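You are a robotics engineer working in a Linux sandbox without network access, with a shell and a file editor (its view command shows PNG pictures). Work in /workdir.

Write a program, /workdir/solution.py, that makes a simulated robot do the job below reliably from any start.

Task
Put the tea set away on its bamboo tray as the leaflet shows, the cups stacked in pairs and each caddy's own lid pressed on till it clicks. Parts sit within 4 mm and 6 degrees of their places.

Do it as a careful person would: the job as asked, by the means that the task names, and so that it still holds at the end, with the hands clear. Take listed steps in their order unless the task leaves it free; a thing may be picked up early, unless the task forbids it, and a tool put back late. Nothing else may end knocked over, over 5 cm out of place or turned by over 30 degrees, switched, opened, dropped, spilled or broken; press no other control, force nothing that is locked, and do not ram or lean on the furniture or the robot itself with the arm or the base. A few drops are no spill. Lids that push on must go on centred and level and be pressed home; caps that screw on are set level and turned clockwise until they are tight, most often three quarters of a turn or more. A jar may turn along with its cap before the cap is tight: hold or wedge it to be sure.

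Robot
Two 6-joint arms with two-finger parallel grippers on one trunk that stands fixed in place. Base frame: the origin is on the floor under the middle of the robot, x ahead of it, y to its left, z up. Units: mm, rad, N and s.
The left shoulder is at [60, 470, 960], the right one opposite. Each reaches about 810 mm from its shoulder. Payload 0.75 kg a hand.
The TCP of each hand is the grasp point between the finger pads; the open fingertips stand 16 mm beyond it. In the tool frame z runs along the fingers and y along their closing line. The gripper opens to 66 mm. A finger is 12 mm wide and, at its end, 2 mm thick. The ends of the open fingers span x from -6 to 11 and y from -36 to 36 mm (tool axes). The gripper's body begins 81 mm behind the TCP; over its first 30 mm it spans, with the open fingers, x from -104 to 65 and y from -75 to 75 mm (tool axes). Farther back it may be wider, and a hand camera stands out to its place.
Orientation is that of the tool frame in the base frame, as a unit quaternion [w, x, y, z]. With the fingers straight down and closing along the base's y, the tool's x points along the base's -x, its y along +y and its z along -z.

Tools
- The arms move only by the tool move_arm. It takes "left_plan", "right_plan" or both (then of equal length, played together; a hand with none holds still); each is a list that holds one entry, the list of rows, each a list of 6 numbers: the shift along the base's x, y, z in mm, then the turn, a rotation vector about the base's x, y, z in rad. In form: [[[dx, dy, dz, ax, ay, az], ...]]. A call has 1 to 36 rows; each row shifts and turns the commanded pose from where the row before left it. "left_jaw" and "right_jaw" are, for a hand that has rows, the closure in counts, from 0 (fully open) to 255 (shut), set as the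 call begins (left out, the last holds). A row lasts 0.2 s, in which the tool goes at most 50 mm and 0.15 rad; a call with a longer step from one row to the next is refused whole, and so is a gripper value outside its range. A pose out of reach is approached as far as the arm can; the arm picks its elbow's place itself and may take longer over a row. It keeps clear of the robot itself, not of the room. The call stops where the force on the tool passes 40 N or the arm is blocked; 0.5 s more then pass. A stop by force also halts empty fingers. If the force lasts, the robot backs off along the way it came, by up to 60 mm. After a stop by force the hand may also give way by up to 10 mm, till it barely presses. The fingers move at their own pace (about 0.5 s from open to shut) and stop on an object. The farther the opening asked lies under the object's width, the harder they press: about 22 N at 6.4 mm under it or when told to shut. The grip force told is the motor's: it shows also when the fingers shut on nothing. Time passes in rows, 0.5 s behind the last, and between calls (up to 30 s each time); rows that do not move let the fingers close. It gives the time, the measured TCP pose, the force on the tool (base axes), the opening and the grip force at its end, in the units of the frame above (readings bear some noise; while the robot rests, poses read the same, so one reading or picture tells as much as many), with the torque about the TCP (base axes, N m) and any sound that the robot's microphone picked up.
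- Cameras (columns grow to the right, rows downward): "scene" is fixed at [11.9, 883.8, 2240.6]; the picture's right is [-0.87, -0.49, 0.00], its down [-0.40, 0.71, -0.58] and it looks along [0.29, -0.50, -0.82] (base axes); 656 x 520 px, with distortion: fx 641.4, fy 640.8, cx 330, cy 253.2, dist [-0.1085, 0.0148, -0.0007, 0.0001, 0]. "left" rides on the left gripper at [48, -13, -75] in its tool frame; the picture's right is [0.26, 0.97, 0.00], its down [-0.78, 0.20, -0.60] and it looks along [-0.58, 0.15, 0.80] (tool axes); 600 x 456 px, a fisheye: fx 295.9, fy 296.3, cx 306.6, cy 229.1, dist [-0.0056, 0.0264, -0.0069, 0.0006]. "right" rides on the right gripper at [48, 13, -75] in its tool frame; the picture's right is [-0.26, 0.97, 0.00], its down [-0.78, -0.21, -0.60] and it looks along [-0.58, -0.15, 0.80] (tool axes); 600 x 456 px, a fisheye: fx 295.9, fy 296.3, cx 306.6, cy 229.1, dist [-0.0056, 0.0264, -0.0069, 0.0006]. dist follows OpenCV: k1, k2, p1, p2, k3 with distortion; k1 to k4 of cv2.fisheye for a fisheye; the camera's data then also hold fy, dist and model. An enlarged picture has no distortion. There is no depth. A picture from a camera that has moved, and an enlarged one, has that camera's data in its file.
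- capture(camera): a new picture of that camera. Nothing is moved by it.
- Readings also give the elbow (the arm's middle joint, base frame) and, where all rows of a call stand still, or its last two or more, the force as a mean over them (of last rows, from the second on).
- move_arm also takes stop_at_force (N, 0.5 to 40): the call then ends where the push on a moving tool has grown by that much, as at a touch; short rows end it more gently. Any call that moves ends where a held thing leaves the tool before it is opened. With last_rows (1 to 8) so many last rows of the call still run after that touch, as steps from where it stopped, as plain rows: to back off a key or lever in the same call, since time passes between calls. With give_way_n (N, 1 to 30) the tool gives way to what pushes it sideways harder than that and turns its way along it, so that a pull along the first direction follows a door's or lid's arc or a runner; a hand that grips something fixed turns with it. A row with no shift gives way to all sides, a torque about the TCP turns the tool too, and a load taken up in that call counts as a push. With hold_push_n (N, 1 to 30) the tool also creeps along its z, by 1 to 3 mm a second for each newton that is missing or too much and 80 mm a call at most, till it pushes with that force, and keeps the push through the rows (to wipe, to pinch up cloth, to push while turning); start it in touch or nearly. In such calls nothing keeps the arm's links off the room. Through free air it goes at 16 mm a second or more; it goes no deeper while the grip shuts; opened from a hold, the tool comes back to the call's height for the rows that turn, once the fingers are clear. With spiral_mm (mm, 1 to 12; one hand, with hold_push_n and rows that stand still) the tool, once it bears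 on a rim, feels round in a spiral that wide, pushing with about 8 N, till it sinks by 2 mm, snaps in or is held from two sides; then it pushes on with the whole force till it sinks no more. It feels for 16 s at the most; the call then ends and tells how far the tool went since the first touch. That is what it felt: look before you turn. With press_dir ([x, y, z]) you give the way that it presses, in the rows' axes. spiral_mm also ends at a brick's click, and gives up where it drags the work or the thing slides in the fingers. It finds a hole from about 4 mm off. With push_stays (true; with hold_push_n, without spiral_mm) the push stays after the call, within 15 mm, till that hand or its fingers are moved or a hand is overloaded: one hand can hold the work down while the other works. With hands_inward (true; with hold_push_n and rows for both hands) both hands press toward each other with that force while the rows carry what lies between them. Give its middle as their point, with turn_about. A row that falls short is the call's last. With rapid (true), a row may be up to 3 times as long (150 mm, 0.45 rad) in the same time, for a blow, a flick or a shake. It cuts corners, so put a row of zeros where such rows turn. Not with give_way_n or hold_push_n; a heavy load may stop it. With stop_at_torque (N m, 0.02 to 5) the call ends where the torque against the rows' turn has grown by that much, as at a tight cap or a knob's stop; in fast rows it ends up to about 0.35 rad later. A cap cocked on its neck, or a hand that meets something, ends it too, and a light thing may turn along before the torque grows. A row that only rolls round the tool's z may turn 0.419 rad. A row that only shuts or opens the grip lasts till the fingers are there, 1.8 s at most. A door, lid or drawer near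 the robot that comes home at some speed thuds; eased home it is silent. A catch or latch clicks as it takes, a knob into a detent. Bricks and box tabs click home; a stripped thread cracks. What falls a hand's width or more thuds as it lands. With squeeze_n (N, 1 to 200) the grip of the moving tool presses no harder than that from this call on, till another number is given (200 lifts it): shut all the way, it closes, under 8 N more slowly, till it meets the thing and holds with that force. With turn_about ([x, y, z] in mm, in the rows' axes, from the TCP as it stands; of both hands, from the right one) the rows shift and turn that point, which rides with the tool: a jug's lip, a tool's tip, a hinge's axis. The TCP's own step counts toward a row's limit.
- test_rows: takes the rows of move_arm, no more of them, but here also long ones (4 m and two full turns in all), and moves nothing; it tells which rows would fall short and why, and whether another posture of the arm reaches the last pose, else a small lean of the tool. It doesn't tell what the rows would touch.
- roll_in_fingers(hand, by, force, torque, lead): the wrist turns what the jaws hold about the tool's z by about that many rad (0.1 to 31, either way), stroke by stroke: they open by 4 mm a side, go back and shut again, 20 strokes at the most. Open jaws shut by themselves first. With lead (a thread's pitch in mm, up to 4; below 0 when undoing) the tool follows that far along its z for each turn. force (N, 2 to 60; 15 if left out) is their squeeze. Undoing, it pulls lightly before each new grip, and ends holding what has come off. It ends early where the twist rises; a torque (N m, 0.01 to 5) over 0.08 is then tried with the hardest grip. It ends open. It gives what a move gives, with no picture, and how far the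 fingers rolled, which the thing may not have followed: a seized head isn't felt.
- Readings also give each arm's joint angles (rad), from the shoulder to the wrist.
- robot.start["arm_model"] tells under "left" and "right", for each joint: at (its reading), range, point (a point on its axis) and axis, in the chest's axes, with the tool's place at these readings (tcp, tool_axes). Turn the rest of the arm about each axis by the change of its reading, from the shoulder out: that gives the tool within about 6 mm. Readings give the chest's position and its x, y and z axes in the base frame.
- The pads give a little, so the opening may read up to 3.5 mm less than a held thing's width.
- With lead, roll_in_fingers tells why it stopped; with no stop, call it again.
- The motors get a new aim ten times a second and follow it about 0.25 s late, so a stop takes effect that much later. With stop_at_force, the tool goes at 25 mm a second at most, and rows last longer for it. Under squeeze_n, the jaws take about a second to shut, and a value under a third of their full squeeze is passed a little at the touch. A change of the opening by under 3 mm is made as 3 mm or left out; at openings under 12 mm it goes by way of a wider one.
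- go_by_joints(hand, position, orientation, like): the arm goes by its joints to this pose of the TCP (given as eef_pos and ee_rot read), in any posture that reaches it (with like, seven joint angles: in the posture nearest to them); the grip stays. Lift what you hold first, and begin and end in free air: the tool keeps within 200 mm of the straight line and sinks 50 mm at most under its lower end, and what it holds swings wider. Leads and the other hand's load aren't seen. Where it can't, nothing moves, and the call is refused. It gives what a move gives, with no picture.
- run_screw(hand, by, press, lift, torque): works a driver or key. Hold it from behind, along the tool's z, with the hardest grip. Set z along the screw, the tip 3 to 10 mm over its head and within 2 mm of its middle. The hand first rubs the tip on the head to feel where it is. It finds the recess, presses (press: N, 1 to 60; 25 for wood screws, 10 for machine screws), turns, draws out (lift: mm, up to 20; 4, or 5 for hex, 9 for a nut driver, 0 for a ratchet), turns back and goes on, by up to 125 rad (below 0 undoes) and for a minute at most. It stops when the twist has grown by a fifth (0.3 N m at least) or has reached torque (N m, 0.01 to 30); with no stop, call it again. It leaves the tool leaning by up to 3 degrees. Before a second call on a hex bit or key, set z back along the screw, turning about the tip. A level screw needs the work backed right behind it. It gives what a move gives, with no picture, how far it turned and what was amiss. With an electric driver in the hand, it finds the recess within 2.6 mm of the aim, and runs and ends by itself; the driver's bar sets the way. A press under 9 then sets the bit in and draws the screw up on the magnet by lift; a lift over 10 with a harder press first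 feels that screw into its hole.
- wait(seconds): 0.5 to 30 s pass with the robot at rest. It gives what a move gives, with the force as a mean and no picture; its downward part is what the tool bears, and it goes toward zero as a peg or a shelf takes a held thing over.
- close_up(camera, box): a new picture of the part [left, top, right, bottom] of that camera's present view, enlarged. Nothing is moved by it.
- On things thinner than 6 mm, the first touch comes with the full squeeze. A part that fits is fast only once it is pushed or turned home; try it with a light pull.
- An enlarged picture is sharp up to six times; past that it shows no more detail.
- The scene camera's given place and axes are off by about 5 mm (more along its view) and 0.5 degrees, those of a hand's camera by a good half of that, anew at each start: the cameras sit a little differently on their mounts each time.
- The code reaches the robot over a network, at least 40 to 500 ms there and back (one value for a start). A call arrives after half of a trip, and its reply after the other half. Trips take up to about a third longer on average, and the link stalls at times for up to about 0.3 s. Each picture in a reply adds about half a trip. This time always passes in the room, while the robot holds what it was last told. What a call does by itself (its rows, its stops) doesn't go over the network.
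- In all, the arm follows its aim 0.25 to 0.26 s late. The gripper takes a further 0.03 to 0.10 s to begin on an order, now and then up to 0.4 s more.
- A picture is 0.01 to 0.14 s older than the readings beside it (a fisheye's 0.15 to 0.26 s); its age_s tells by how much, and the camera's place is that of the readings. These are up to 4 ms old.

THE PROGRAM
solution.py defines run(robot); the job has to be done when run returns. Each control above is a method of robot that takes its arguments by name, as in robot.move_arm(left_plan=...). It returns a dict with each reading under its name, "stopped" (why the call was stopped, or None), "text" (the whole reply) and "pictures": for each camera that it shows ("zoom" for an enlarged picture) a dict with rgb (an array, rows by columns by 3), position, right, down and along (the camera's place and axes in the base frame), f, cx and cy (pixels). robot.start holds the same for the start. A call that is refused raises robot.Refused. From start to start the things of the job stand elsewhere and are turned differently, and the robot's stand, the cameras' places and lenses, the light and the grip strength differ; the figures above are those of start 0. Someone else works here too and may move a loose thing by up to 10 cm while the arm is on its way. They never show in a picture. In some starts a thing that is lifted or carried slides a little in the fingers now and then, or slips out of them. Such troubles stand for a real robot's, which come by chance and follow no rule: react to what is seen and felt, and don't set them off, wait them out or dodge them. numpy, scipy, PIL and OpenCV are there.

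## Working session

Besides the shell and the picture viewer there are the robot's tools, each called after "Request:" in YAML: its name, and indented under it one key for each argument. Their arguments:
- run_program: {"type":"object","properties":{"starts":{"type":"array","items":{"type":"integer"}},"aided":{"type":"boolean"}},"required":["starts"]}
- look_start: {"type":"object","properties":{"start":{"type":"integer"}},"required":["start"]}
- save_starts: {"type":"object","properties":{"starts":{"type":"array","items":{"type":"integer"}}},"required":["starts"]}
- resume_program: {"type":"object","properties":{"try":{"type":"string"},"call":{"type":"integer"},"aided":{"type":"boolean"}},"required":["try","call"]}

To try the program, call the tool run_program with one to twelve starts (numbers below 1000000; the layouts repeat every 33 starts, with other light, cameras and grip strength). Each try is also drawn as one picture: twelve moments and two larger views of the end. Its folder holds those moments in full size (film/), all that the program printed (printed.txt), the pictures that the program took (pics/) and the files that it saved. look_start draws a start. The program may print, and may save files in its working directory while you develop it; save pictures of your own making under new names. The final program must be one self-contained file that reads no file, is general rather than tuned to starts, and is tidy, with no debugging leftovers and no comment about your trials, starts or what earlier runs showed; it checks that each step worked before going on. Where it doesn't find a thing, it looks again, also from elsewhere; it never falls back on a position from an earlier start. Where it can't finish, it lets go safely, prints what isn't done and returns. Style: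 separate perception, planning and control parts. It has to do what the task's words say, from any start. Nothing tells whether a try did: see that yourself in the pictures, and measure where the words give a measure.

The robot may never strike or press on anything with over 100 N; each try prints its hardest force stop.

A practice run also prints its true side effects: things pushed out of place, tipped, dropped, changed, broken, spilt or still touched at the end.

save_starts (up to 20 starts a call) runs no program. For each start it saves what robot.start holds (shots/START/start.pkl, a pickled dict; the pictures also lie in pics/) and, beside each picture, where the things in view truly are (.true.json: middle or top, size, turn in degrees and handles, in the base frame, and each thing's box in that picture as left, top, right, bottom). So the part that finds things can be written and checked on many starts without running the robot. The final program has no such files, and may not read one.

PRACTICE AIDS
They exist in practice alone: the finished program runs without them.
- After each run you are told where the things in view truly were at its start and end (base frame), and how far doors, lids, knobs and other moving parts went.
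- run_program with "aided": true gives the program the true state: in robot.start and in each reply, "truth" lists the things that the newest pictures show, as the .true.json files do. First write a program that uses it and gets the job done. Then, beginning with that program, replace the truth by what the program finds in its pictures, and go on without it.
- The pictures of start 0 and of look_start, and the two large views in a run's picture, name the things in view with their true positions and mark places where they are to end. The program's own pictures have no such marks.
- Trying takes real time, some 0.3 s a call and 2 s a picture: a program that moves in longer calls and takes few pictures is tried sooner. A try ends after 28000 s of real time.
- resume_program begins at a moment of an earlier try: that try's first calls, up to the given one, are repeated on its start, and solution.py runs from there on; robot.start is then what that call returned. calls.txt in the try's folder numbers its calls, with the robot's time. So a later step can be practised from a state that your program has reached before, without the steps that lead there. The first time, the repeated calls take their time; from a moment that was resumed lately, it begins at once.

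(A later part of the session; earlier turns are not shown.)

```bash
cd /workdir && cat src/25_find.py src/26_parts.py src/27_clutter.py src/28_obstacles.py src/29_world.py
```

```text
class Grid:
    """Points on a level, a step apart; the first index runs along x and the second along y."""

    def __init__(self, low, high, step):
        self.low, self.step = np.array(low, float), step
        self.xy = np.stack(np.meshgrid(*(np.arange(a, b, step) for a, b in zip(low, high)), indexing="ij"), -1)
        self.shape = self.xy.shape[:2]

    def at(self, z):
        return np.dstack([self.xy, np.full(self.shape, z)])

    def index(self, points):
        cell = np.round((points[..., :2] - self.low) / self.step).astype(int)
        return np.clip(cell[..., 0], 0, self.shape[0] - 1), np.clip(cell[..., 1], 0, self.shape[1] - 1)


WORKSPACE = (180, -560), (940, 720)


def correlate(image, kernel):
    return cv2.filter2D(np.float32(image), -1, np.float32(kernel), borderType=cv2.BORDER_CONSTANT)


def is_bamboo(colours):
    red, green, blue = np.moveaxis(colours, -1, 0)
    return (red > 1.08 * green) & (green > 1.25 * blue) & (green > 0.68 * red)


def is_cloth(colours):
    red, green, blue = np.moveaxis(colours, -1, 0)
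    return (green > 1.17 * red) & (green > 1.15 * blue) & (green < 1.55 * red) & (green < 1.55 * blue) & (green > 30)


def guess_tray(picture):
    """The tray's rough pose, up to half a turn, from where the picture shows bamboo."""
    grid, window = Grid(*WORKSPACE, 6), Grid((-180, -180), (181, 181), 6)
    colours, seen = picture.look_at(grid.at(TABLE_Z + TRAY_TOP), sigma=1.8)
    bamboo = is_bamboo(colours) & seen
    best = (0, None)
    for yaw in np.arange(0, np.pi, 4 * DEG):
        beyond = (np.abs(window.xy @ about_z(yaw)[:2, :2]) - TRAY_HALF).max(-1)
        inside, around = np.clip(0.5 - beyond / 16, 0, 1), beyond < 30
        score = correlate(bamboo, 2 * inside - around) - 0.5 * correlate(seen & ~bamboo, inside)
        if score.max() / inside.sum() > max(best[0], 0.15):
            best = (score.max() / inside.sum(), upright(*grid.xy.reshape(-1, 2)[score.argmax()], TABLE_Z, yaw))
    return best[1]


def find_tray(picture, world):
    """The fit of the tray, with what is seated on it, where nothing is known of its place."""
    guess, covariance = guess_tray(picture), spread((10, 10, 25), 4 * DEG)
    if guess is None:
        return Fit(None, covariance)
    fits = [fit_pose(picture, world.on_tray(guess @ upright(0, 0, 0, turn)), [], covariance) for turn in (0, np.pi)]
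    fits += [fit_pose(picture, world.on_tray(fit.pose), [], covariance) for fit in fits]
    return max(fits, key=lambda fit: fit.support)


READING_NOISE = spread(0.3, 0.0012)


class Calibration:
    """Fits both arms' models and the tray's place to what the hands' cameras have seen of the tray."""

    def __init__(self, models):
        self.models, self.sightings, self.tray = models, [], None
        self.belief = np.diag(np.r_[ArmModel.SPREAD, ArmModel.SPREAD, 1e3, 1e3, 10] ** -2.0)
        self.covariance = np.linalg.inv(self.belief)

    def gradient(self, hand, q):
        """How the tray's pose, as this camera would find it, strays with the unknowns: 6 by 39."""
        model, rows, first = self.models[hand], np.zeros((6, 39)), 18 * HANDS.index(hand)
        rows[:, first:first + 18] = -carried(self.tray[:3, 3] - model.camera(q)[:3, 3]) @ model.camera_gradient(q)
        rows[[0, 1, 5], [36, 37, 38]] = 1
        return rows

    def doubt(self, hand, q):
        """The covariance of the tray's pose in a picture yet to be taken."""
        rows = self.gradient(hand, q)
        return rows @ self.covariance @ rows.T + READING_NOISE

    def add(self, picture, fit):
        self.sightings.append((picture.model.hand, picture.q, inverse(picture.pose) @ fit.pose, fit.covariance))
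        if self.tray is None:
            self.tray = levelled(fit.pose)
        for _ in range(5):
            information = self.belief.copy()
            pull = -self.belief @ np.r_[(*(self.models[hand].values for hand in HANDS), np.zeros(3))]
            for hand, q, seen, covariance in self.sightings:
                miss = difference(self.models[hand].camera(q) @ seen, self.tray)
                rows, weight = self.gradient(hand, q), np.linalg.inv(covariance + READING_NOISE)
                weight /= np.sqrt(1 + miss @ weight @ miss / 12)
                information += rows.T @ weight @ rows
                pull += rows.T @ weight @ miss
            self.covariance = np.linalg.inv(information)
            step = self.covariance @ pull
            for hand, change in zip(HANDS, step[:36].reshape(2, 18)):
                self.models[hand].set(self.models[hand].values + change)
            self.tray = nudged(self.tray, np.r_[step[36:38], 0, 0, 0, step[38]])
def rim_votes(pictures, grid, rim):
    """For each place, how well the pictures agree that a rim of this height and these radii stands over it."""
    window = Grid((-30, -30), (30.1, 30.1), grid.step)
    x, y = np.moveaxis(window.xy, -1, 0)
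    ring = sum(np.exp(-((np.hypot(x, y) - radius) / 1.8) ** 2) for radius in rim[1:])
    ring, doubled = ring / ring.sum(), 2 * np.arctan2(y, x)
    along, across, weight = np.zeros((3, *grid.shape), np.float32)
    for picture in pictures:
        near = np.linalg.norm(grid.xy - picture.eye[:2], axis=-1) < 1.7 * (picture.eye[2] - TABLE_Z - rim[0])
        if not near.any():
            continue
        box = tuple(slice(index.min(), index.max() + 1) for index in np.nonzero(near))
        colours, seen = picture.look_at(grid.at(TABLE_Z + rim[0])[box])
        seen &= near[box]
        dx, dy = (cv2.Sobel(colours, -1, *order, ksize=1) for order in ((0, 1), (1, 0)))
        scale = seen / ((dx ** 2 + dy ** 2).sum(-1) + 25 ** 2)
        along[box] += scale * (dx ** 2 - dy ** 2).sum(-1)
        across[box] += scale * (2 * dx * dy).sum(-1)
        weight[box] += seen
    votes = correlate(along, ring * np.cos(doubled)) + correlate(across, ring * np.sin(doubled))
    return votes / (correlate(weight, ring) + 0.5)


def peaks(votes, grid, count):
    tops = (votes >= cv2.dilate(votes, np.ones((9, 9)))) & (votes > 0.12)
    return grid.xy[tops][np.argsort(-votes[tops])[:count]]


def body_pixels(picture, body, others):
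    """The colours seen and the colours expected at points spread over what shows of a body, and its share in view."""
    reach = body.shape.reach + body.shape.height / 2
    offsets = Grid((-reach, -reach), (reach, reach), reach / 14).at(0).reshape(-1, 3)
    middle = apply(body.pose, UP * body.shape.height / 2)
    rays = unit(middle + offsets @ turn_between(UP, unit(middle - picture.eye)).T - picture.eye)
    pixels = picture.project(picture.eye + rays)
    whole = trace([body], picture.eye, rays)[1] == 0
    _, owner, _, expected = trace([body, *picture.fingers, *others], picture.eye, rays)
    shown = (owner == 0) & picture.shows(pixels)
    return sample(picture.blurred(0.7), pixels[shown]), expected[shown], shown.sum() / max(whole.sum(), 1)


def redness(colours):
    return (colours[:, 0] - colours[:, 1]) / (colours[:, 0] + colours[:, 1] + 20)


def wrong_colour(picture, body, others):
    """By how much the body's hue in the picture misses its own, allowing for glare: 0 to about 0.6."""
    seen, expected, _ = body_pixels(picture, body, others)
    expected = np.nan_to_num(expected, nan=100) if np.isnan(body.shape.solids[0][0].colours).all() else expected
    known = ~np.isnan(expected[:, 0])
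    if known.sum() < 5:
        return 0.0
    found, own = np.median(redness(seen[known])), np.median(redness(expected[known]))
    low, high = sorted((0.5 * own, 1.2 * own))
    return max(low - 0.04 - found, found - high - 0.04, 0.0)


def best_pictures(pictures, body, others, count):
    """The pictures that show most of the body, large and from well above."""
    def worth(picture):
        sight = unit(picture.eye - body.position)
        return picture.pixels_per_mm(body.position) * sight[2] * picture.shows(picture.project(body.position + 20 * UP))

    near = [picture for picture in sorted(pictures, key=worth, reverse=True)[:3 * count] if worth(picture) > 0.25]
    worths = [worth(picture) * body_pixels(picture, body, others)[2] ** 3 for picture in near]
    return [near[k] for k in np.argsort(worths)[::-1][:count] if worths[k] > 0.08]


def find_turn(pictures, body, others):
    """The body turned about its axis so that its handle, spout or lip lies where the pictures show it."""
    def score(turn):
        turned, total = body.at(body.pose @ upright(0, 0, 0, turn)), 0.0
        for picture in pictures:
            edges = visible_edges(picture, [turned], others, 2.5)
            edges = edges[np.hypot(*apply(inverse(turned.pose), edges.points)[:, :2].T) > body.shape.radius + 1.2]
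            if len(edges):
                pixels, normals = edges.in_picture(picture)
                total += edge_scores(picture, edges, pixels[:, None], normals, 1.0).sum() / (len(edges) + 6)
        return total

    turn = max(np.arange(0, 360, 10) * DEG, key=score)
    return body.at(body.pose @ upright(0, 0, 0, max(turn + np.arange(-6, 7, 3) * DEG, key=score)))


def standing(shift, turn=1e-4):
    """The covariance of a thing that stands level at a known height."""
    return spread((shift, shift, 0.3), (0.002, 0.002, turn))


def examine(pictures, body, others):
    """The body fitted to the best of the pictures, and how well they bear it out (up to 1)."""
    pictures, scores, places = best_pictures(pictures, body, others, 3), [], []
    if body.shape.directed and pictures:
        body = find_turn(pictures, body, others)
    for picture in pictures:
        fit = fit_pose(picture, [body], others, standing(2, 3 * DEG if body.shape.directed else 1e-4), wide=False)
        scores.append(fit.support - 1.5 * wrong_colour(picture, body.at(fit.pose), others))
        places.append(difference(fit.pose, body.pose) * [1, 1, 0, 0, 0, 1])
    if not pictures:
        return body, 0.0
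    return body.at(nudged(body.pose, np.median(places, axis=0))), np.mean(scores)


def find_parts(pictures, names, known, area=WORKSPACE):
    """The named parts, standing on the table clear of the known bodies, as far as the pictures show them."""
    grid, trials = Grid(*area, 2.5), []
    free = Obstacles(known).clearance(grid.at(TABLE_Z + 5)) > 14
    votes = {rim: rim_votes(pictures, grid, rim) * free for rim in {PARTS[name].rim for name in names}}
    for shape in dict.fromkeys(PARTS[name] for name in names):
        alike = sum(part.rim == shape.rim for part in PARTS.values())
        for x, y in peaks(votes[shape.rim], grid, alike + (1 if shape.directed else 3)):
            body, score = examine(pictures, Body(shape, upright(x, y, TABLE_Z)), known)
            trials.append((score + 0.7 * votes[shape.rim][grid.index(np.array([x, y]))], score, body))
    found = {}
    for _, score, body in sorted(trials, key=lambda trial: -trial[0]):
        name = next((name for name in names if name not in found and PARTS[name] is body.shape), None)
        apart = all(np.linalg.norm(body.position - other.position) > 38 for other in found.values())
        if name and apart and score > 0.4:
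            found[name] = Body(body.shape, body.pose, name)
    return found
class Clutter:
    """Whatever else stands on the cloth, as heights: a place is free where a picture shows the cloth through it."""
    LEVELS = np.arange(0, 161, 16)
    TALL = 300      # what no picture sees over is a leaflet, which leans away from the robot

    def __init__(self, pictures, known):
        self.grid = grid = Grid(*WORKSPACE, 6)
        points = np.stack([grid.at(TABLE_Z + level) for level in self.LEVELS])
        cloth, others = 0, []
        for picture in pictures:
            colours, seen = picture.look_at(points, known)
            seen &= np.linalg.norm(grid.xy - picture.eye[:2], axis=-1) < 2.5 * (picture.eye[2] - points[..., 2])
            cloth = cloth + (seen & is_cloth(colours))
            others.append(seen & ~is_cloth(colours))
        free, explained = cloth > 0.1 * np.sum(others, 0), Obstacles(known).clearance(points[0]) < 12
        self.inland = self.cloth_depth(free[0], explained)
        hiding = 0
        for picture, other in zip(pictures, others):
            rays = points[1:4] - picture.eye
            behind = picture.eye + rays * (TABLE_Z - picture.eye[2]) / rays[..., 2:]
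            hiding = hiding + (other[1:4] & free[0][grid.index(behind)])
        solid = np.zeros_like(free)
        solid[0], solid[1:4] = np.any(others, 0)[0] & (self.inland > 15), hiding >= 2
        solid &= ~free & ~explained
        begun = np.cumsum(ndimage.binary_opening(solid, np.ones((1, 2, 2))), 0) > 0
        ended = begun & free
        heights = begun[-1] * np.where(ended.any(0), self.LEVELS[ended.argmax(0)], self.TALL)
        heights = ndimage.grey_closing(heights, 4)
        nearest = ndimage.distance_transform_edt(self.inland <= 27, return_indices=True)[1]
        heights = np.maximum(heights, ndimage.grey_opening(heights[tuple(nearest)], 9))
        leaning = heights == self.TALL
        self.heights = np.where(leaning, np.minimum(self.TALL, 60 + 2.2 * grid.step * np.cumsum(leaning, 0)), heights)
        levels = np.arange(0, self.TALL + 60, grid.step)
        self.distance = ndimage.distance_transform_edt(levels >= self.heights[..., None]) * grid.step

    def cloth_depth(self, bare, explained):
        """How far each place lies inside the rectangle of the cloth."""
        labels, _ = ndimage.label(ndimage.binary_opening(bare | explained))
        table = labels == np.bincount(labels[bare & (labels > 0)]).argmax()
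        corners = cv2.boxPoints(cv2.minAreaRect(np.float32(np.argwhere(table & bare)[:, ::-1])))
        covered = cv2.fillConvexPoly(np.zeros(bare.shape, np.uint8), np.int32(corners.round()), 1)
        return ndimage.distance_transform_edt(np.pad(covered, 1))[1:-1, 1:-1] * self.grid.step

    def clearance(self, points):
        cells = (points - [*self.grid.low, TABLE_Z]) / self.grid.step
        return ndimage.map_coordinates(self.distance, np.moveaxis(cells, -1, 0), order=1, mode="nearest") - 7


def strange_area(picture, centre, radius, known, clutter):
    """How much of the table round the centre, in square mm, shows neither cloth nor anything known."""
    grid = Grid(centre[:2] - radius, centre[:2] + radius, 3)
    points = grid.at(TABLE_Z)
    colours, seen = picture.look_at(points, known, sigma=1.5)
    toward = (picture.eye - points) / (picture.eye[2] - TABLE_Z)
    for height in (0, 15, 30, 50, 70):
        seen &= Obstacles(known, clutter).clearance(points + height * toward) > 4
    seen &= (np.linalg.norm(grid.xy - centre[:2], axis=-1) < radius) & (clutter.inland[clutter.grid.index(points)] > 15)
    return ndimage.binary_opening(seen & ~is_cloth(colours), np.ones((3, 3))).sum() * grid.step ** 2
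class Obstacles:
    """Tells how far points are from bodies that stand upright and from a map of heights."""

    def __init__(self, bodies, clutter=None):
        self.clutter = clutter
        self.trays = [inverse(body.pose) for body in bodies if body.shape is TRAY]
        self.posts = np.array([(*apply(body.pose, (x, 0, top)), radius) for body in bodies
                               for x, radius, top in body.shape.posts]).reshape(-1, 4)

    def clearance(self, points):
        """The distance to the nearest obstacle, not counting the table; negative inside."""
        def beyond(aside, above):
            return np.hypot(np.maximum(aside, 0), np.maximum(above, 0)) + np.minimum(np.maximum(aside, above), 0)

        least = np.full(points.shape[:-1], 100.0) if self.clutter is None else self.clutter.clearance(points)
        for x, y, top, radius in self.posts:
            aside = np.hypot(points[..., 0] - x, points[..., 1] - y) - radius
            least = np.minimum(least, beyond(aside, points[..., 2] - top))
        for to_tray in self.trays:
            own = apply(to_tray, points)
            least = np.minimum(least, beyond((np.abs(own[..., :2]) - TRAY_HALF).max(-1), own[..., 2] - TRAY_TOP))
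        return least
class World:
    """What is known of the table: the tray, the parts seated on it, the loose ones and the clutter."""

    def __init__(self, tray=None):
        self.tray, self.seated, self.loose, self.clutter = tray, {}, {}, None
        self.clicked = set()    # the lids that were heard to click
        self.taken = []         # spots on the cloth that turned out not to be free

    def undone(self, names=SEATS):
        return [name for name in names if name not in self.seated or SEATS[name].pressed and name not in self.clicked]

    def on_tray(self, tray=None):
        """The tray and the parts seated on it."""
        tray = self.tray if tray is None else tray
        return [Body(TRAY, tray, "tray"), *(Body(PARTS[name], tray @ pose, name) for name, pose in self.seated.items())]

    def bodies(self, without=None):
        return [body for body in [*self.on_tray(), *self.loose.values()] if body.name != without]

    def obstacles(self, without=None):
        return Obstacles(self.bodies(without) + self.taken, self.clutter)

    def seat(self, name):
        """The pose in the tray's frame at which a part belongs."""
        seat = SEATS[name]
        if seat.base is None:
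            return upright(*RECESSES[name][:2], seat.rise, seat.yaw)
        return upright(*(self.seated[seat.base][:3, 3] + seat.rise * UP))

    def swap_names(self, name, other):
        """Lets two loose parts of one shape trade names; one of the two may be missing."""
        renamed = {name: other, other: name}
        bodies = [Body(body.shape, body.pose, renamed.get(body.name, body.name)) for body in self.loose.values()]
        self.loose = {body.name: body for body in bodies}

    def ahead(self, name):
        """The world with every other seat filled, up to the end of this part's step."""
        later = copy.copy(self)
        later.seated = dict(self.seated)
        for step in STEPS:
            later.seated.update({other: later.seat(other) for other in self.undone(step) if other != name})
            if name in step:
                return later


def fit_either(picture, guesses, others):
    """The fit from the first of some guesses, each a body and its covariance, unless a later one is clearly better."""
    fits = [fit_pose(picture, [body], others, covariance) for body, covariance in guesses]
    return max(fits, key=lambda fit: fit.support + 0.07 * (fit is fits[0]))


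def turn_doubt(body, angle):
    """The covariance of a turn about the body's own axis, if that shows."""
    axis = np.r_[0, 0, 0, body.pose[:3, 2]]
    return np.outer(axis, axis) * angle ** 2 * body.shape.directed


def about_face(body):
    return body.at(body.pose @ upright(0, 0, 0, np.pi))


def fit_loose(picture, body, others, doubt):
    """The fit of a part that stands about where it was last seen."""
    level = tilt_of(body.pose) < 2 * DEG
    covariance = spread((doubt, doubt, 1.5), 0.01 if level else 0.05) + turn_doubt(body, 3 * DEG)
    guesses = [body]
    if body.shape.directed and level and doubt > 3:
        turned = find_turn([picture], body.at(fit_pose(picture, [body], others, covariance).pose), others)
        guesses = sorted([turned, about_face(turned)], key=lambda guess: abs(difference(guess.pose, body.pose)[5]))
    return fit_either(picture, [(guess, covariance) for guess in guesses], others)


def fit_held(picture, load, others):
    """The fit of a part in the fingers; it may have slid down or swung about their closing line."""
    body = load.at(picture.tool @ load.pose)
    frame = carried(body.position - apply(picture.tool, PINCH)) @ np.kron(np.eye(2), picture.tool[:3, :3])
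    snug, slack = (frame @ covariance @ frame.T + turn_doubt(body, 2 * DEG) for covariance in
                   (spread((2, 1.2, 2), (0.02, 0.05, 0.02)), spread((4, 1.2, 4), (0.02, 0.2, 0.02))))
    slid = [(body.at(lifted(body.pose, -slide)), slack) for slide in (0, 8, 16, 24)]
    return fit_either(picture, [(body, snug), *slid, *[(about_face(body), snug)] * body.shape.directed], others)


def fit_seated(picture, body, others):
    """The fit of a part in its seat; it may be wedged there or stand on the rim."""
    snug, slack = (covariance + turn_doubt(body, 4 * DEG) for covariance in (spread(1.5, 0.02), spread(4, 0.15)))
    return fit_either(picture, [(body, snug), *((body.at(lifted(body.pose, rise)), slack) for rise in (3, 12))], others)


def sits_right(name, pose, seat):
    """Whether a part at this pose is in its seat, with something to spare."""
    miss = difference(pose, seat)
    return (np.hypot(*miss[:2]) < 3.5 and miss[2] < 3 + SEATS[name].pressed and tilt_of(pose) < 4.5 * DEG
            and (not PARTS[name].directed or abs(miss[5]) < 4 * DEG))


def align_on_tray(pictures, world):
    """Updates the tray's place. Returns the pictures that show it well, each put where it agrees with that place."""
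    middle = world.tray[:3, 3]
    near = [picture for picture in pictures if picture.shows(picture.project(middle)) and picture.pixels_per_mm(middle) > 0.85]
    fits = {picture: fit_pose(picture, world.on_tray(), [], spread((5, 5, 2), (0.006, 0.006, 0.03))) for picture in near}
    note("align", [(round(fit.support, 2), fit.count) for fit in fits.values()])
    fits = {picture: fit for picture, fit in fits.items() if fit.support > 0.42 and fit.count > 300}
    if fits:
        world.tray = levelled(max(fits.values(), key=lambda fit: fit.support * fit.count).pose)
    for picture, fit in fits.items():
        picture.place(world.tray @ inverse(fit.pose) @ picture.pose)
    return list(fits)


def review_seats(pictures, world):
    """Corrects what is held to be seated by what aligned pictures show, from the top of each stack."""
    def seen_in_seat(name):
        seat, others = world.seat(name), [body for body in world.on_tray() if body.name != name]
        body, score = examine(pictures, Body(PARTS[name], world.tray @ world.seated.get(name, seat)), others)
        note("review", name, name in world.seated, score, difference(inverse(world.tray) @ body.pose, seat))
        clear = score > (0.3 if name in world.seated else 0.45)
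        return inverse(world.tray) @ body.pose if clear and sits_right(name, inverse(world.tray) @ body.pose, seat) else None

    for name in reversed(list(world.seated)):
        if all(SEATS[other].base != name for other in world.seated) and seen_in_seat(name) is None:
            del world.seated[name]
    for name, seat in SEATS.items():
        if name not in world.seated and seat.base in (None, *world.seated):
            pose = seen_in_seat(name)
            if pose is not None:
                world.seated[name] = pose
```

```bash
cd /workdir && cat src/30_plan.py src/32_grasp.py src/34_route.py src/40_control.py
```

```text
# ---------------------------------------------------------------- planning

def bearing(hand, point):
    """The direction from the shoulder to a point, seen from above."""
    return np.arctan2(point[..., 1] - SHOULDER[hand][1], point[..., 0] - SHOULDER[hand][0])


def glide(hand, start, end, count):
    """Tool poses, easing in and out, along which the wrist goes straight and the hand turns within its range."""
    wrists = [pose[:3, 3] - WRIST * pose[:3, 2] for pose in (start, end)]
    headings = [bearing(hand, wrist) + wrap(np.arctan2(-pose[0, 1], pose[1, 1]) - bearing(hand, wrist))
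                for pose, wrist in zip((start, end), wrists)]
    first, last = (about_z(-heading) @ pose[:3, :3] for heading, pose in zip(headings, (start, end)))
    tipping = rotation_vector(last @ first.T)
    poses = []
    for part in (1 - np.cos(np.pi * np.arange(1, count + 1) / count)) / 2:
        axes = about_z(headings[0] + part * (headings[1] - headings[0])) @ rotation(part * tipping) @ first
        poses.append(make_pose(wrists[0] + part * (wrists[1] - wrists[0]) + WRIST * axes[:, 2], axes))
    return np.array(poses)


def lookouts(hand, random=None):
    """Tool poses, high over everything, from which the camera sees this hand's side of the table."""
    side = 1 if hand == "left" else -1
    spots = [(420, 70, 970, 0, 10), (520, 170, 960, 0, 15), (530, 400, 960, 0, 15), (400, 420, 970, 60, 0),
             (400, 330, 970, -70, 0), (280, 400, 970, 0, 0), (290, 130, 970, 0, 0)]
    if random is not None:
        spots += random.uniform((-40, -60, -20, -40, 0), (30, 60, 0, 40, 10), (len(spots), 5))
    return [make_pose((x, side * y, z), hand_axes(side * heading * DEG, lean * DEG)) for x, y, z, heading, lean in spots]


def telling_view(calibration, picture, random):
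    """The tool pose, well over the table, from which a picture of the tray would add most to the calibration."""
    model, tray, camera = picture.model, calibration.tray, copy.copy(picture)
    marks = apply(tray, box_corners((-120, 0, 120), (-75, 0, 75), (TRAY_TOP,)))
    best = (-np.inf, None)
    for _ in range(700):
        heading = bearing(model.hand, tray[:3, 3]) + random.uniform(-1.9, 1.9)
        axes = hand_axes(heading, random.uniform(-15, 40) * DEG)
        sight = axes @ unit([random.uniform(-0.5, -0.1), random.uniform(-0.3, 0.3), 1])
        eye = marks[4] - random.uniform(190, 320) * sight
        tool = make_pose(eye - axes @ model.mount[:3, 3], axes)
        if tool[2, 3] < TABLE_Z + 150 or tool[0, 3] > marks[:, 0].max() - 60 or model.leeway(tool) < 0:
            continue
        camera.place(tool @ model.mount)
        hidden = trace(camera.fingers, camera.eye, unit(marks - camera.eye))[1] >= 0
        if (camera.shows(camera.project(marks)) & ~hidden).sum() >= 7:
            gain = np.linalg.slogdet(calibration.doubt(model.hand, model.joints(tool)) + spread(0.2, 0.002))[1]
            best = max(best, (gain, tool), key=lambda pair: pair[0])
    return best[1]


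def tray_views(model, tray, random):
    """Tool poses from which the camera looks down on each half of the tray."""
    views = []
    for middle in apply(tray, [(-45, 0, TRAY_TOP), (45, 0, TRAY_TOP)]):
        options = []
        for _ in range(60):
            axes = hand_axes(bearing(model.hand, middle) + random.uniform(-1, 1), random.uniform(0, 45) * DEG)
            sight = axes @ unit([random.uniform(-0.45, -0.2), 0, 1])
            tool = make_pose(middle - random.uniform(215, 260) * sight - axes @ model.mount[:3, 3], axes)
            if tool[2, 3] > TABLE_Z + 140 and model.leeway(tool) > 0.02:
                options.append((abs(sight[2] + 0.94), tool))
        views += [tool for _, tool in sorted(options, key=lambda option: option[0])[:1]]
    return views
LEANS = np.array([-20, -10, 0, 10, 15, 20, 25, 30, 35, 40, 45, 50, 53, 56, 60, 27, 31, 33, 35, 37, 40]) * DEG
SHALLOW = np.arange(len(LEANS))[:, None] >= 15   # the last leans go with a higher grip, for tight places
HEADINGS = np.arange(0, 360, 6) * DEG
RELEASE = 9.0                           # by how much the fingers open to let go
SLIDE = 12.0                            # by how much a carried part may slide down unnoticed
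RELAY_COST = 3.0                        # of setting a part down on the way and taking it anew
POT_EARS = Shape([], POT.reach, POT.height, posts=[post for post in POT.posts if post[0]])


@functools.lru_cache(maxsize=None)
def hand_balls(hand, opening):
    """Rows of x, y, z in the tool frame and radius, which together outline the hand."""
    sections = np.array(FINGER_SECTIONS[::-1], float)
    balls = []
    for z in (16, 12, 8, 4, 0, -5, -10, -16, -23, -31, -40, -50, -62):
        x0, x1, y0, y1 = (np.interp(z, sections[:, 0], column) for column in sections.T[1:])
        balls += [(x, side * (opening / 2 + y), z, 0) for side in (1, -1)
                  for x, y in ((x0, y0), (x1, y0), (x0, y1), (x1, y1), ((x0 + x1) / 2, y0), ((x0 + x1) / 2, y1))]
    balls += [(x, y, -89, 13) for x in (-10, 12) for y in np.linspace(-66, 66, 9)]
    balls += [(x, -14 if hand == "left" else 14, z, 13) for x, z in ((53, -81), (50, -95), (35, -98))]
    balls += [(x, y, z, 14) for x in (-100, -83, -66) for y in (-10, 10) for z in (-102, -126)]
    return np.array(balls + [(0, 0, z, 42) for z in (-135, -165, -200)])


def part_balls(load):
    """The outline of a held part's underside, like that of the hand, allowing for it to slide down."""
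    shape, angles = load.shape, np.arange(12) * np.pi / 6
    points = [(shape.radius * np.cos(angle), shape.radius * np.sin(angle), 0) for angle in angles] + [(0, 0, 0)]
    points += [(x + np.sign(x) * radius, 0, 14) for x, radius, _ in shape.posts]
    return np.c_[apply(load.pose, np.array(points) - SLIDE * UP), np.zeros(len(points))]


def room(obstacles, tools, balls):
    """For each tool pose, how far the balls stay from the obstacles; the bulky ones like more room, also from the table."""
    points, bulky = apply(tools, balls[:, :3]), balls[:, 3] > 0
    clearance = np.minimum(obstacles.clearance(points), np.where(bulky, points[..., 2] - TABLE_Z, np.inf)) - balls[:, 3]
    return np.where(bulky, 0.6 * clearance + 1, clearance).min(-1)


@functools.lru_cache(maxsize=None)
def grasps(shape):
    """The tool poses, in the shape's own frame, that hold it: by lean and by heading."""
    heading, lean = np.meshgrid(HEADINGS, LEANS)
    axes, lowest = hand_axes(heading, lean), shape.grip[0] + SHALLOW * min(7, (shape.height - shape.grip[0]) / 2)
    height = lowest + (16 - PINCH[2]) * np.cos(lean) + 5.5 * np.abs(np.sin(lean))
    return make_pose(np.multiply.outer(height, UP) - axes @ PINCH, axes)


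def hold_costs(model, tools, obstacles, opening):
    """How awkward each tool pose is to come down to and to leave; infinite where the hand cannot be there."""
    lean, heading = np.arctan2(-tools[..., 2, 0], -tools[..., 2, 2]), np.arctan2(-tools[..., 0, 1], tools[..., 1, 1])
    leeway = np.minimum(model.leeway(lifted(tools, -4)), model.leeway(lifted(tools, 65)))
    usable = (leeway > 0) & (np.abs(lean) < 1.15) & (np.abs(tools[..., 2, 1]) < 0.3)
    balls, clearance = hand_balls(model.hand, opening), np.zeros(lean.shape)
    above = apply(tools[usable], balls[:, :3])[..., 2].min(-1) > TABLE_Z + 1.5
    clearance[usable] = above * room(obstacles, tools[usable], balls)
    off_line = wrap(heading - bearing(model.hand, tools[..., :3, 3]))
    bend = np.maximum(model.joints(tools)[..., 2] - UPPER_ARM_BEND, 0.2)
    ease = ((lean / 0.6) ** 2 + (lean < -0.01) * 0.3 + 0.5 * np.exp(-leeway.clip(0) / 0.1) + 0.1 * off_line ** 2
            + 0.15 / bend ** 2 + 5 * np.exp(-clearance.clip(0) / 3))
    return np.where(clearance > 1.5, ease, np.inf)


def grasp_costs(model, body, obstacles, opening):
    """The cost of each of the body's grasps; the fingers keep off its handle, spout or lip."""
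    tools, across = body.pose @ grasps(body.shape), body.shape.directed * np.sin(HEADINGS) ** 2
    costs = np.where(across < 0.64, hold_costs(model, tools, obstacles, opening) + 0.6 * across + SHALLOW, np.inf)
    if body.shape is POT:
        clearance = room(Obstacles([Body(POT_EARS, body.pose)]), tools, hand_balls(model.hand, opening)) - 1
        costs = np.where(clearance > 1.5, costs + 5 * np.exp(-clearance.clip(0) / 3), np.inf)
    return costs


@dataclass
class Transfer:
    """A part's way in one hand from where it stands to a goal."""
    cost: float
    hand: str = None
    grasp: np.ndarray = None    # the tool's pose in the part's frame
    goal: np.ndarray = None     # the part's pose there, turned as the hand will hold it


def cheapest_transfer(body, goal, picks, places):
    """The best transfer, from each hand's grasp costs at both ends."""
    best = Transfer(np.inf)
    for hand in HANDS:
        costs = picks[hand][:, :, None] + 1.5 * places[hand][:, None, :]
        if body.shape.directed:
            costs = np.where(np.eye(len(HEADINGS)), costs, np.inf)
        lean, pick, place = np.unravel_index(costs.argmin(), costs.shape)
        if costs.min() < best.cost:
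            turned = goal @ upright(0, 0, 0, HEADINGS[place] - HEADINGS[pick])
            best = Transfer(costs.min(), hand, grasps(body.shape)[lean, pick], turned)
    return best


def costs_by_hand(models, body, obstacles, opening):
    return {hand: grasp_costs(model, body, obstacles, opening) for hand, model in models.items()}


def least(costs):
    return min(table.min() for table in costs.values())


def plan_transfer(models, body, goal, obstacles, picks=None):
    """The next transfer that brings the body to the goal: straight there, or to a free spot to take it anew.

    Given the costs of picking it up among other obstacles, the transfer is always one to a free spot.
    """
    shape, best = body.shape, Transfer(np.inf)
    places = costs_by_hand(models, body.at(goal), obstacles, shape.grip[1] + RELEASE)
    if picks is None:
        picks = costs_by_hand(models, body, obstacles, shape.grip[2])
        best = cheapest_transfer(body, goal, picks, places)
    if best.cost > RELAY_COST + least(picks) + 1.5 * least(places):
        for spot in free_spots(shape, obstacles):
            pose = upright(*spot, yaw_of(body.pose))
            there = {hand: hold_costs(model, pose @ grasps(shape), obstacles, shape.grip[2])
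                     for hand, model in models.items()}
            for steps in range(len(HEADINGS)) if shape.directed else [0]:
                turned = pose @ upright(0, 0, 0, HEADINGS[steps])
                shifted = {hand: np.roll(table, -steps, 1) for hand, table in there.items()}
                first = cheapest_transfer(body, turned, picks, shifted)
                first.cost += (RELAY_COST + cheapest_transfer(body, goal, shifted, places).cost
                               + np.linalg.norm(spot - body.position) / 1000)
                best = min(best, first, key=lambda transfer: transfer.cost)
    return best


def choose_transfer(models, world, name):
    """The next transfer toward a seat. Of several loose parts that fit it, the easiest is given its name."""
    goal = world.tray @ world.seat(name)
    transfers = {other: plan_transfer(models, body, goal, world.obstacles(other))
                 for other, body in world.loose.items() if body.shape is PARTS[name]}
    best = min(transfers, key=lambda other: transfers[other].cost)
    world.swap_names(name, best)
    return transfers[best]


def plan_rescue(models, world):
    """A loose part that would be hemmed in by the time of its turn, and a transfer that takes it to a free spot."""
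    for name, body in world.loose.items():
        last = [other for other in SEATS if PARTS[other] is body.shape][-1]
        later = world.ahead(last)
        hemmed = Obstacles([other for other in later.bodies() if other is not body], world.clutter)
        picks = costs_by_hand(models, body, world.obstacles(name), body.shape.grip[2])
        if least(costs_by_hand(models, body, hemmed, body.shape.grip[2])) > least(picks) + 2:
            goal = later.tray @ later.seat(last)
            transfer = plan_transfer(models, body, goal, hemmed, picks)
            if transfer.cost < plan_transfer(models, body, goal, hemmed).cost:
                return name, transfer
    return None, None


def plan_set_down(model, load, tool, obstacles):
    """The pose on a free spot, near the tool if it can be, in which the hand can leave its load however it holds it."""
    below = np.r_[apply(tool, load.position)[:2], TABLE_Z]
    spots = free_spots(load.shape, obstacles)
    if spare_room(load.shape, obstacles)[obstacles.clutter.grid.index(below)] > 2:
        spots.append(below)
    best = (np.inf, None)
    for spot in spots:
        goals = make_pose(np.tile(spot, (len(HEADINGS), 1)), about_z(HEADINGS))
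        costs = (hold_costs(model, goals @ inverse(load.pose), obstacles, load.shape.grip[1] + RELEASE)
                 + np.linalg.norm(spot - below) / 60 + np.abs(wrap(HEADINGS - yaw_of(tool @ load.pose))))
        best = min(best, (costs.min(), goals[costs.argmin()]), key=lambda pair: pair[0])
    return best[1]


def spare_room(shape, obstacles):
    """For each place on the cloth, how much room would be left round a part that stood there."""
    clutter = obstacles.clutter
    return np.minimum(obstacles.clearance(clutter.grid.at(TABLE_Z + 5)) - shape.reach, 3 * (clutter.inland - shape.radius - 4))


def free_spots(shape, obstacles):
    """Places on the cloth, a hand's width apart, with room to set a part down."""
    places, spare, spots = obstacles.clutter.grid.xy, spare_room(shape, obstacles), []
    while spare.max() > 8 and len(spots) < 60:
        spot = places.reshape(-1, 2)[spare.argmax()]
        spare[np.linalg.norm(places - spot, axis=-1) < 55] = 0
        spots.append(np.r_[spot, TABLE_Z])
    return spots


def pressing_pose(models, point):
    """The hand, and its pose with the shut fingertips on the point, that can press there most nearly upright."""
    best = (np.inf, None, None)
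    for (hand, model), lean in itertools.product(models.items(), np.arange(10, 61, 5) * DEG):
        axes = hand_axes(bearing(hand, point), lean)
        tool = make_pose(point - axes @ FINGERTIP, axes)
        leeway = min(model.leeway(lifted(tool, -10)), model.leeway(lifted(tool, 45)))
        if leeway > 0:
            best = min(best, (lean + np.exp(-leeway / 0.08), hand, tool), key=lambda option: option[0])
    return best[1:]
def drawn_in(model, tool, by):
    """The tool pose drawn level toward the shoulder by this much, or by more if the arm would not reach it."""
    wrist = tool[:3, 3] - WRIST * tool[:3, 2] - apply(model.stand, SHOULDER[model.hand])
    excess = np.hypot(*wrist[:2]) - np.sqrt(max(598.0 ** 2 - wrist[2] ** 2, 0))
    return make_pose(np.r_[-unit(wrist[:2]) * max(by, excess), 0]) @ tool


def plan_route(model, start, end, balls, obstacles):
    """Tool poses to pass on the way: up, across at a height that clears everything, and down to the end."""
    def raised(tool, level):
        lowest = (apply(tool, balls[:, :3])[:, 2] - balls[:, 3]).min()
        return drawn_in(model, lifted(tool, max(TABLE_Z + level - lowest, 0)), 0)

    best = (-np.inf, None)
    for inward, level in itertools.product((0, 80, 160), range(80, 230, 15)):
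        first, last = raised(start, level), raised(end, level)
        stops = [first, drawn_in(model, first, inward), drawn_in(model, last, inward), last]
        poses = np.vstack([glide(model.hand, a, b, 24) for a, b in zip(stops, stops[1:])])
        spare = min(room(obstacles, poses, balls).min() - 16, 300 * (model.leeway(poses).min() + 0.04))
        best = max(best, (spare, stops), key=lambda pair: pair[0])
        if spare > 0:
            break
    return [*best[1], end]


def step_order(models, world, names):
    """The parts of one step, first the one whose seat is harder to reach past the other."""
    def trouble(name, after):
        goals = {each: Body(PARTS[each], world.tray @ world.seat(each)) for each in names}
        obstacles = Obstacles(world.on_tray() + [goals[each] for each in after], world.clutter)
        return min(grasp_costs(model, goals[name], obstacles, PARTS[name].grip[1] + RELEASE).min()
                   for model in models.values())

    return min(itertools.permutations(names),
               key=lambda order: sum(min(trouble(name, order[:k]), 100) for k, name in enumerate(order)))
# ----------------------------------------------------------------- control

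FRICTION = np.array([3, 15, 5, 3, 2.5, 3]) * 1e-3     # by how much a moving joint trails its command
EAGER = np.array([6, 10, 1, 1, 1, 1])                 # how fast that is made up for when the joint turns back
STIFFNESS = np.array([43, 265, 227, 78, 37, 10]) * 1e3
PARKED = np.array([1.0, -0.7, 2.2, 0, 1.6, 0])
MOST_ROWS = 36
WIDEST = 66.0


class Stopped(Exception):
    """A move ended early."""


def told_tool(reply, hand):
    return make_pose(reply[hand + "_eef_pos"], Rotation.from_quat(np.roll(reply[hand + "_ee_rot"], -1)).as_matrix())


def told_camera(data):
    return make_pose(data["position"], rotation(rotation_vector(np.c_[data["right"], data["down"], data["along"]])))


class Arm:
    """Moves one arm by its readings. Poses are true ones, as far as its model knows."""

    def __init__(self, robot, hand):
        self.robot, self.hand = robot, hand
        self.model = ArmModel(hand, inverse(told_tool(robot.start, hand)) @ told_camera(robot.start["pictures"][hand]))
        self.load, self.heard = None, ""      # the part that it holds, with its pose in the tool frame
        self.read(robot.start)
        self.forget_command()

    def read(self, reply):
        self.reply, self.q = reply, joints_for(self.hand, told_tool(reply, self.hand))
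        self.opening = reply[self.hand + "_grip_width"]
        self.heard += reply.get("heard") or ""

    @property
    def tool(self):
        return self.model.tool(self.q)

    @property
    def pull(self):
        """How far each joint's command seems to lie beyond it, apart from droop."""
        return self.command + droop(self.hand, self.q) - self.q

    def forget_command(self):
        """The robot does not tell the pose that it is commanded to; this is a first guess at it."""
        self.command, self.slack, self.doubt = self.q - droop(self.hand, self.q), np.zeros(6), spread(5, 0.015)

    def learn_command(self, before):
        """Corrects the guess at the command after a move through free air: joints that moved trail by their friction."""
        moved = (self.q - before) * np.sign(self.slack) > 0.004
        length = np.linalg.norm(tool_at(self.hand, self.q)[:3, 3] - tool_at(self.hand, before)[:3, 3])
        self.doubt = self.doubt + spread(0.25, 0.0015) * (1 + length / 30)
        joints = np.linalg.inv(joint_motions(self.hand, self.command, tool_at(self.hand, self.command)[:3, 3]))
        noise = np.diag(np.where(moved, 0.002, 0.001 + 0.6 * FRICTION) ** 2) + joints @ spread(0.3, 0.002) @ joints.T
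        gain = self.doubt @ joints.T @ np.linalg.inv(joints @ self.doubt @ joints.T + noise)
        step = gain @ (self.slack - self.pull)
        self.command = joints_for(self.hand, nudged(tool_at(self.hand, self.command), step))
        self.doubt = self.doubt - gain @ joints @ self.doubt
        self.slack = np.where(moved, self.slack, (self.slack + np.clip(self.pull, -FRICTION, FRICTION)) / 2)

    def look(self):
        reply = self.robot.capture(camera=self.hand)
        data, self.heard = reply["pictures"][self.hand], self.heard + (reply.get("heard") or "")
        self.q = joints_for(self.hand, told_camera(data) @ inverse(self.model.told_mount))
        return Picture(data, self.model, self.q, self.opening)

    def send(self, commands, opening=None, **options):
        """Plays joint commands, one a row or more where the step is long."""
        poses, rows = [tool_at(self.hand, q) for q in [self.command, *commands]], []
        for before, after in zip(poses, poses[1:]):
            step = difference(after, before)
            pieces = int(max(np.linalg.norm(step[:3]) / 48, np.linalg.norm(step[3:]) / 0.145)) + 1
            rows += [(step / pieces).tolist()] * pieces
        if opening is not None:
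            options[self.hand + "_jaw"] = int(np.clip(round(255 * (1 - opening / WIDEST)), 0, 255))
        for first in range(0, len(rows), MOST_ROWS):
            self.read(self.robot.move_arm(**{self.hand + "_plan": [rows[first:first + MOST_ROWS]]}, **options))
            if self.reply["stopped"]:
                self.forget_command()
                self.command = self.q
                raise Stopped(self.reply["stopped"])
        self.command = commands[-1]

    def follow(self, path, free=True, **options):
        """Takes the joints along a path, making up for droop and friction."""
        commands, start = [], self.q
        for last, q in zip([start, *path], path):
            self.slack = np.clip(self.slack + EAGER * (q - last), -FRICTION, FRICTION)
            commands.append(q - droop(self.hand, q) + self.slack)
        self.send(commands, **options)
        if free:
            self.learn_command(start)

    def move(self, stops, pace=35.0, **options):
        """Glides from pose to pose at no more than pace mm a row."""
        path, start = [], self.tool
        for stop in stops:
            turn = np.abs(self.model.joints(stop) - self.model.joints(start)).max()
            length = max(np.linalg.norm(stop[:3, 3] - start[:3, 3]), 300 * turn * (pace > 15))
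            if length > 1 or stop is stops[-1]:
                path += list(self.model.joints(glide(self.hand, start, stop, int(1.6 * length / pace) + 1)))
                start = stop
        self.follow(path, **options)

    def settle(self, goal, held=np.eye(4), aside=0.6, height=2.0):
        """Trims the joints till a frame that the tool carries is at the goal; the shoulder turns back only if it must."""
        for attempt in range(8):
            allowed = np.array([aside, aside, height, 0.02, 0.02, 0.02]) * (1 + attempt / 8)
            now = self.tool @ held
            miss = difference(goal, now) / allowed
            if max(np.hypot(*miss[:2]), *np.abs(miss[2:])) < 1:
                return
            motions = joint_motions(self.hand, self.q + self.model.offsets, now[:3, 3]) / allowed[:, None]
            for shoulder in (1e-5, 0.05):
                ease = np.diag(np.array([0.05, shoulder, 0.02, 0.02, 0.02, 0.02]) ** -2.0)
                step = np.linalg.solve(motions.T @ motions + ease, motions.T @ miss)
                if np.abs(miss - motions @ step).max() < 0.6:
                    break
            self.follow([self.q + step])

    def bear_down(self, force, point, rest):
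        """Pushes straight down with about this force at a point, by commanding the soft joints past their rest."""
        torques = -force * joint_motions(self.hand, rest + self.model.offsets, point)[2]
        self.slack = FRICTION * np.tanh(torques / 800)
        command = rest - droop(self.hand, rest) + torques / STIFFNESS + self.slack
        self.send([self.command + (command - self.command) * part for part in (1 / 3, 2 / 3, 1, 1)])

    def relax(self):
        self.bear_down(0, np.zeros(3), self.q)

    def rise(self, height, **options):
        self.move([drawn_in(self.model, lifted(self.tool, height), 0)], 12, **options)

    def set_opening(self, opening):
        self.send([self.command] * 4, opening)

    def grip(self, body):
        """Shuts the fingers on a body, which centres it between them."""
        self.load = body.at(inverse(self.tool) @ body.pose)
        self.load.pose[1, 3] -= (self.load.position + self.load.pose[:3, 2] * body.shape.grip[0])[1]
        self.set_opening(0)

    def holds(self):
        """Whether the fingers stand as far apart as the load is wide."""
        return abs(self.opening - self.load.shape.grip[1] + 1.5) < 4

    def parked_pose(self):
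        return self.model.tool(PARKED * [-1 if self.hand == "left" else 1, 1, 1, 1, 1, 1])
```

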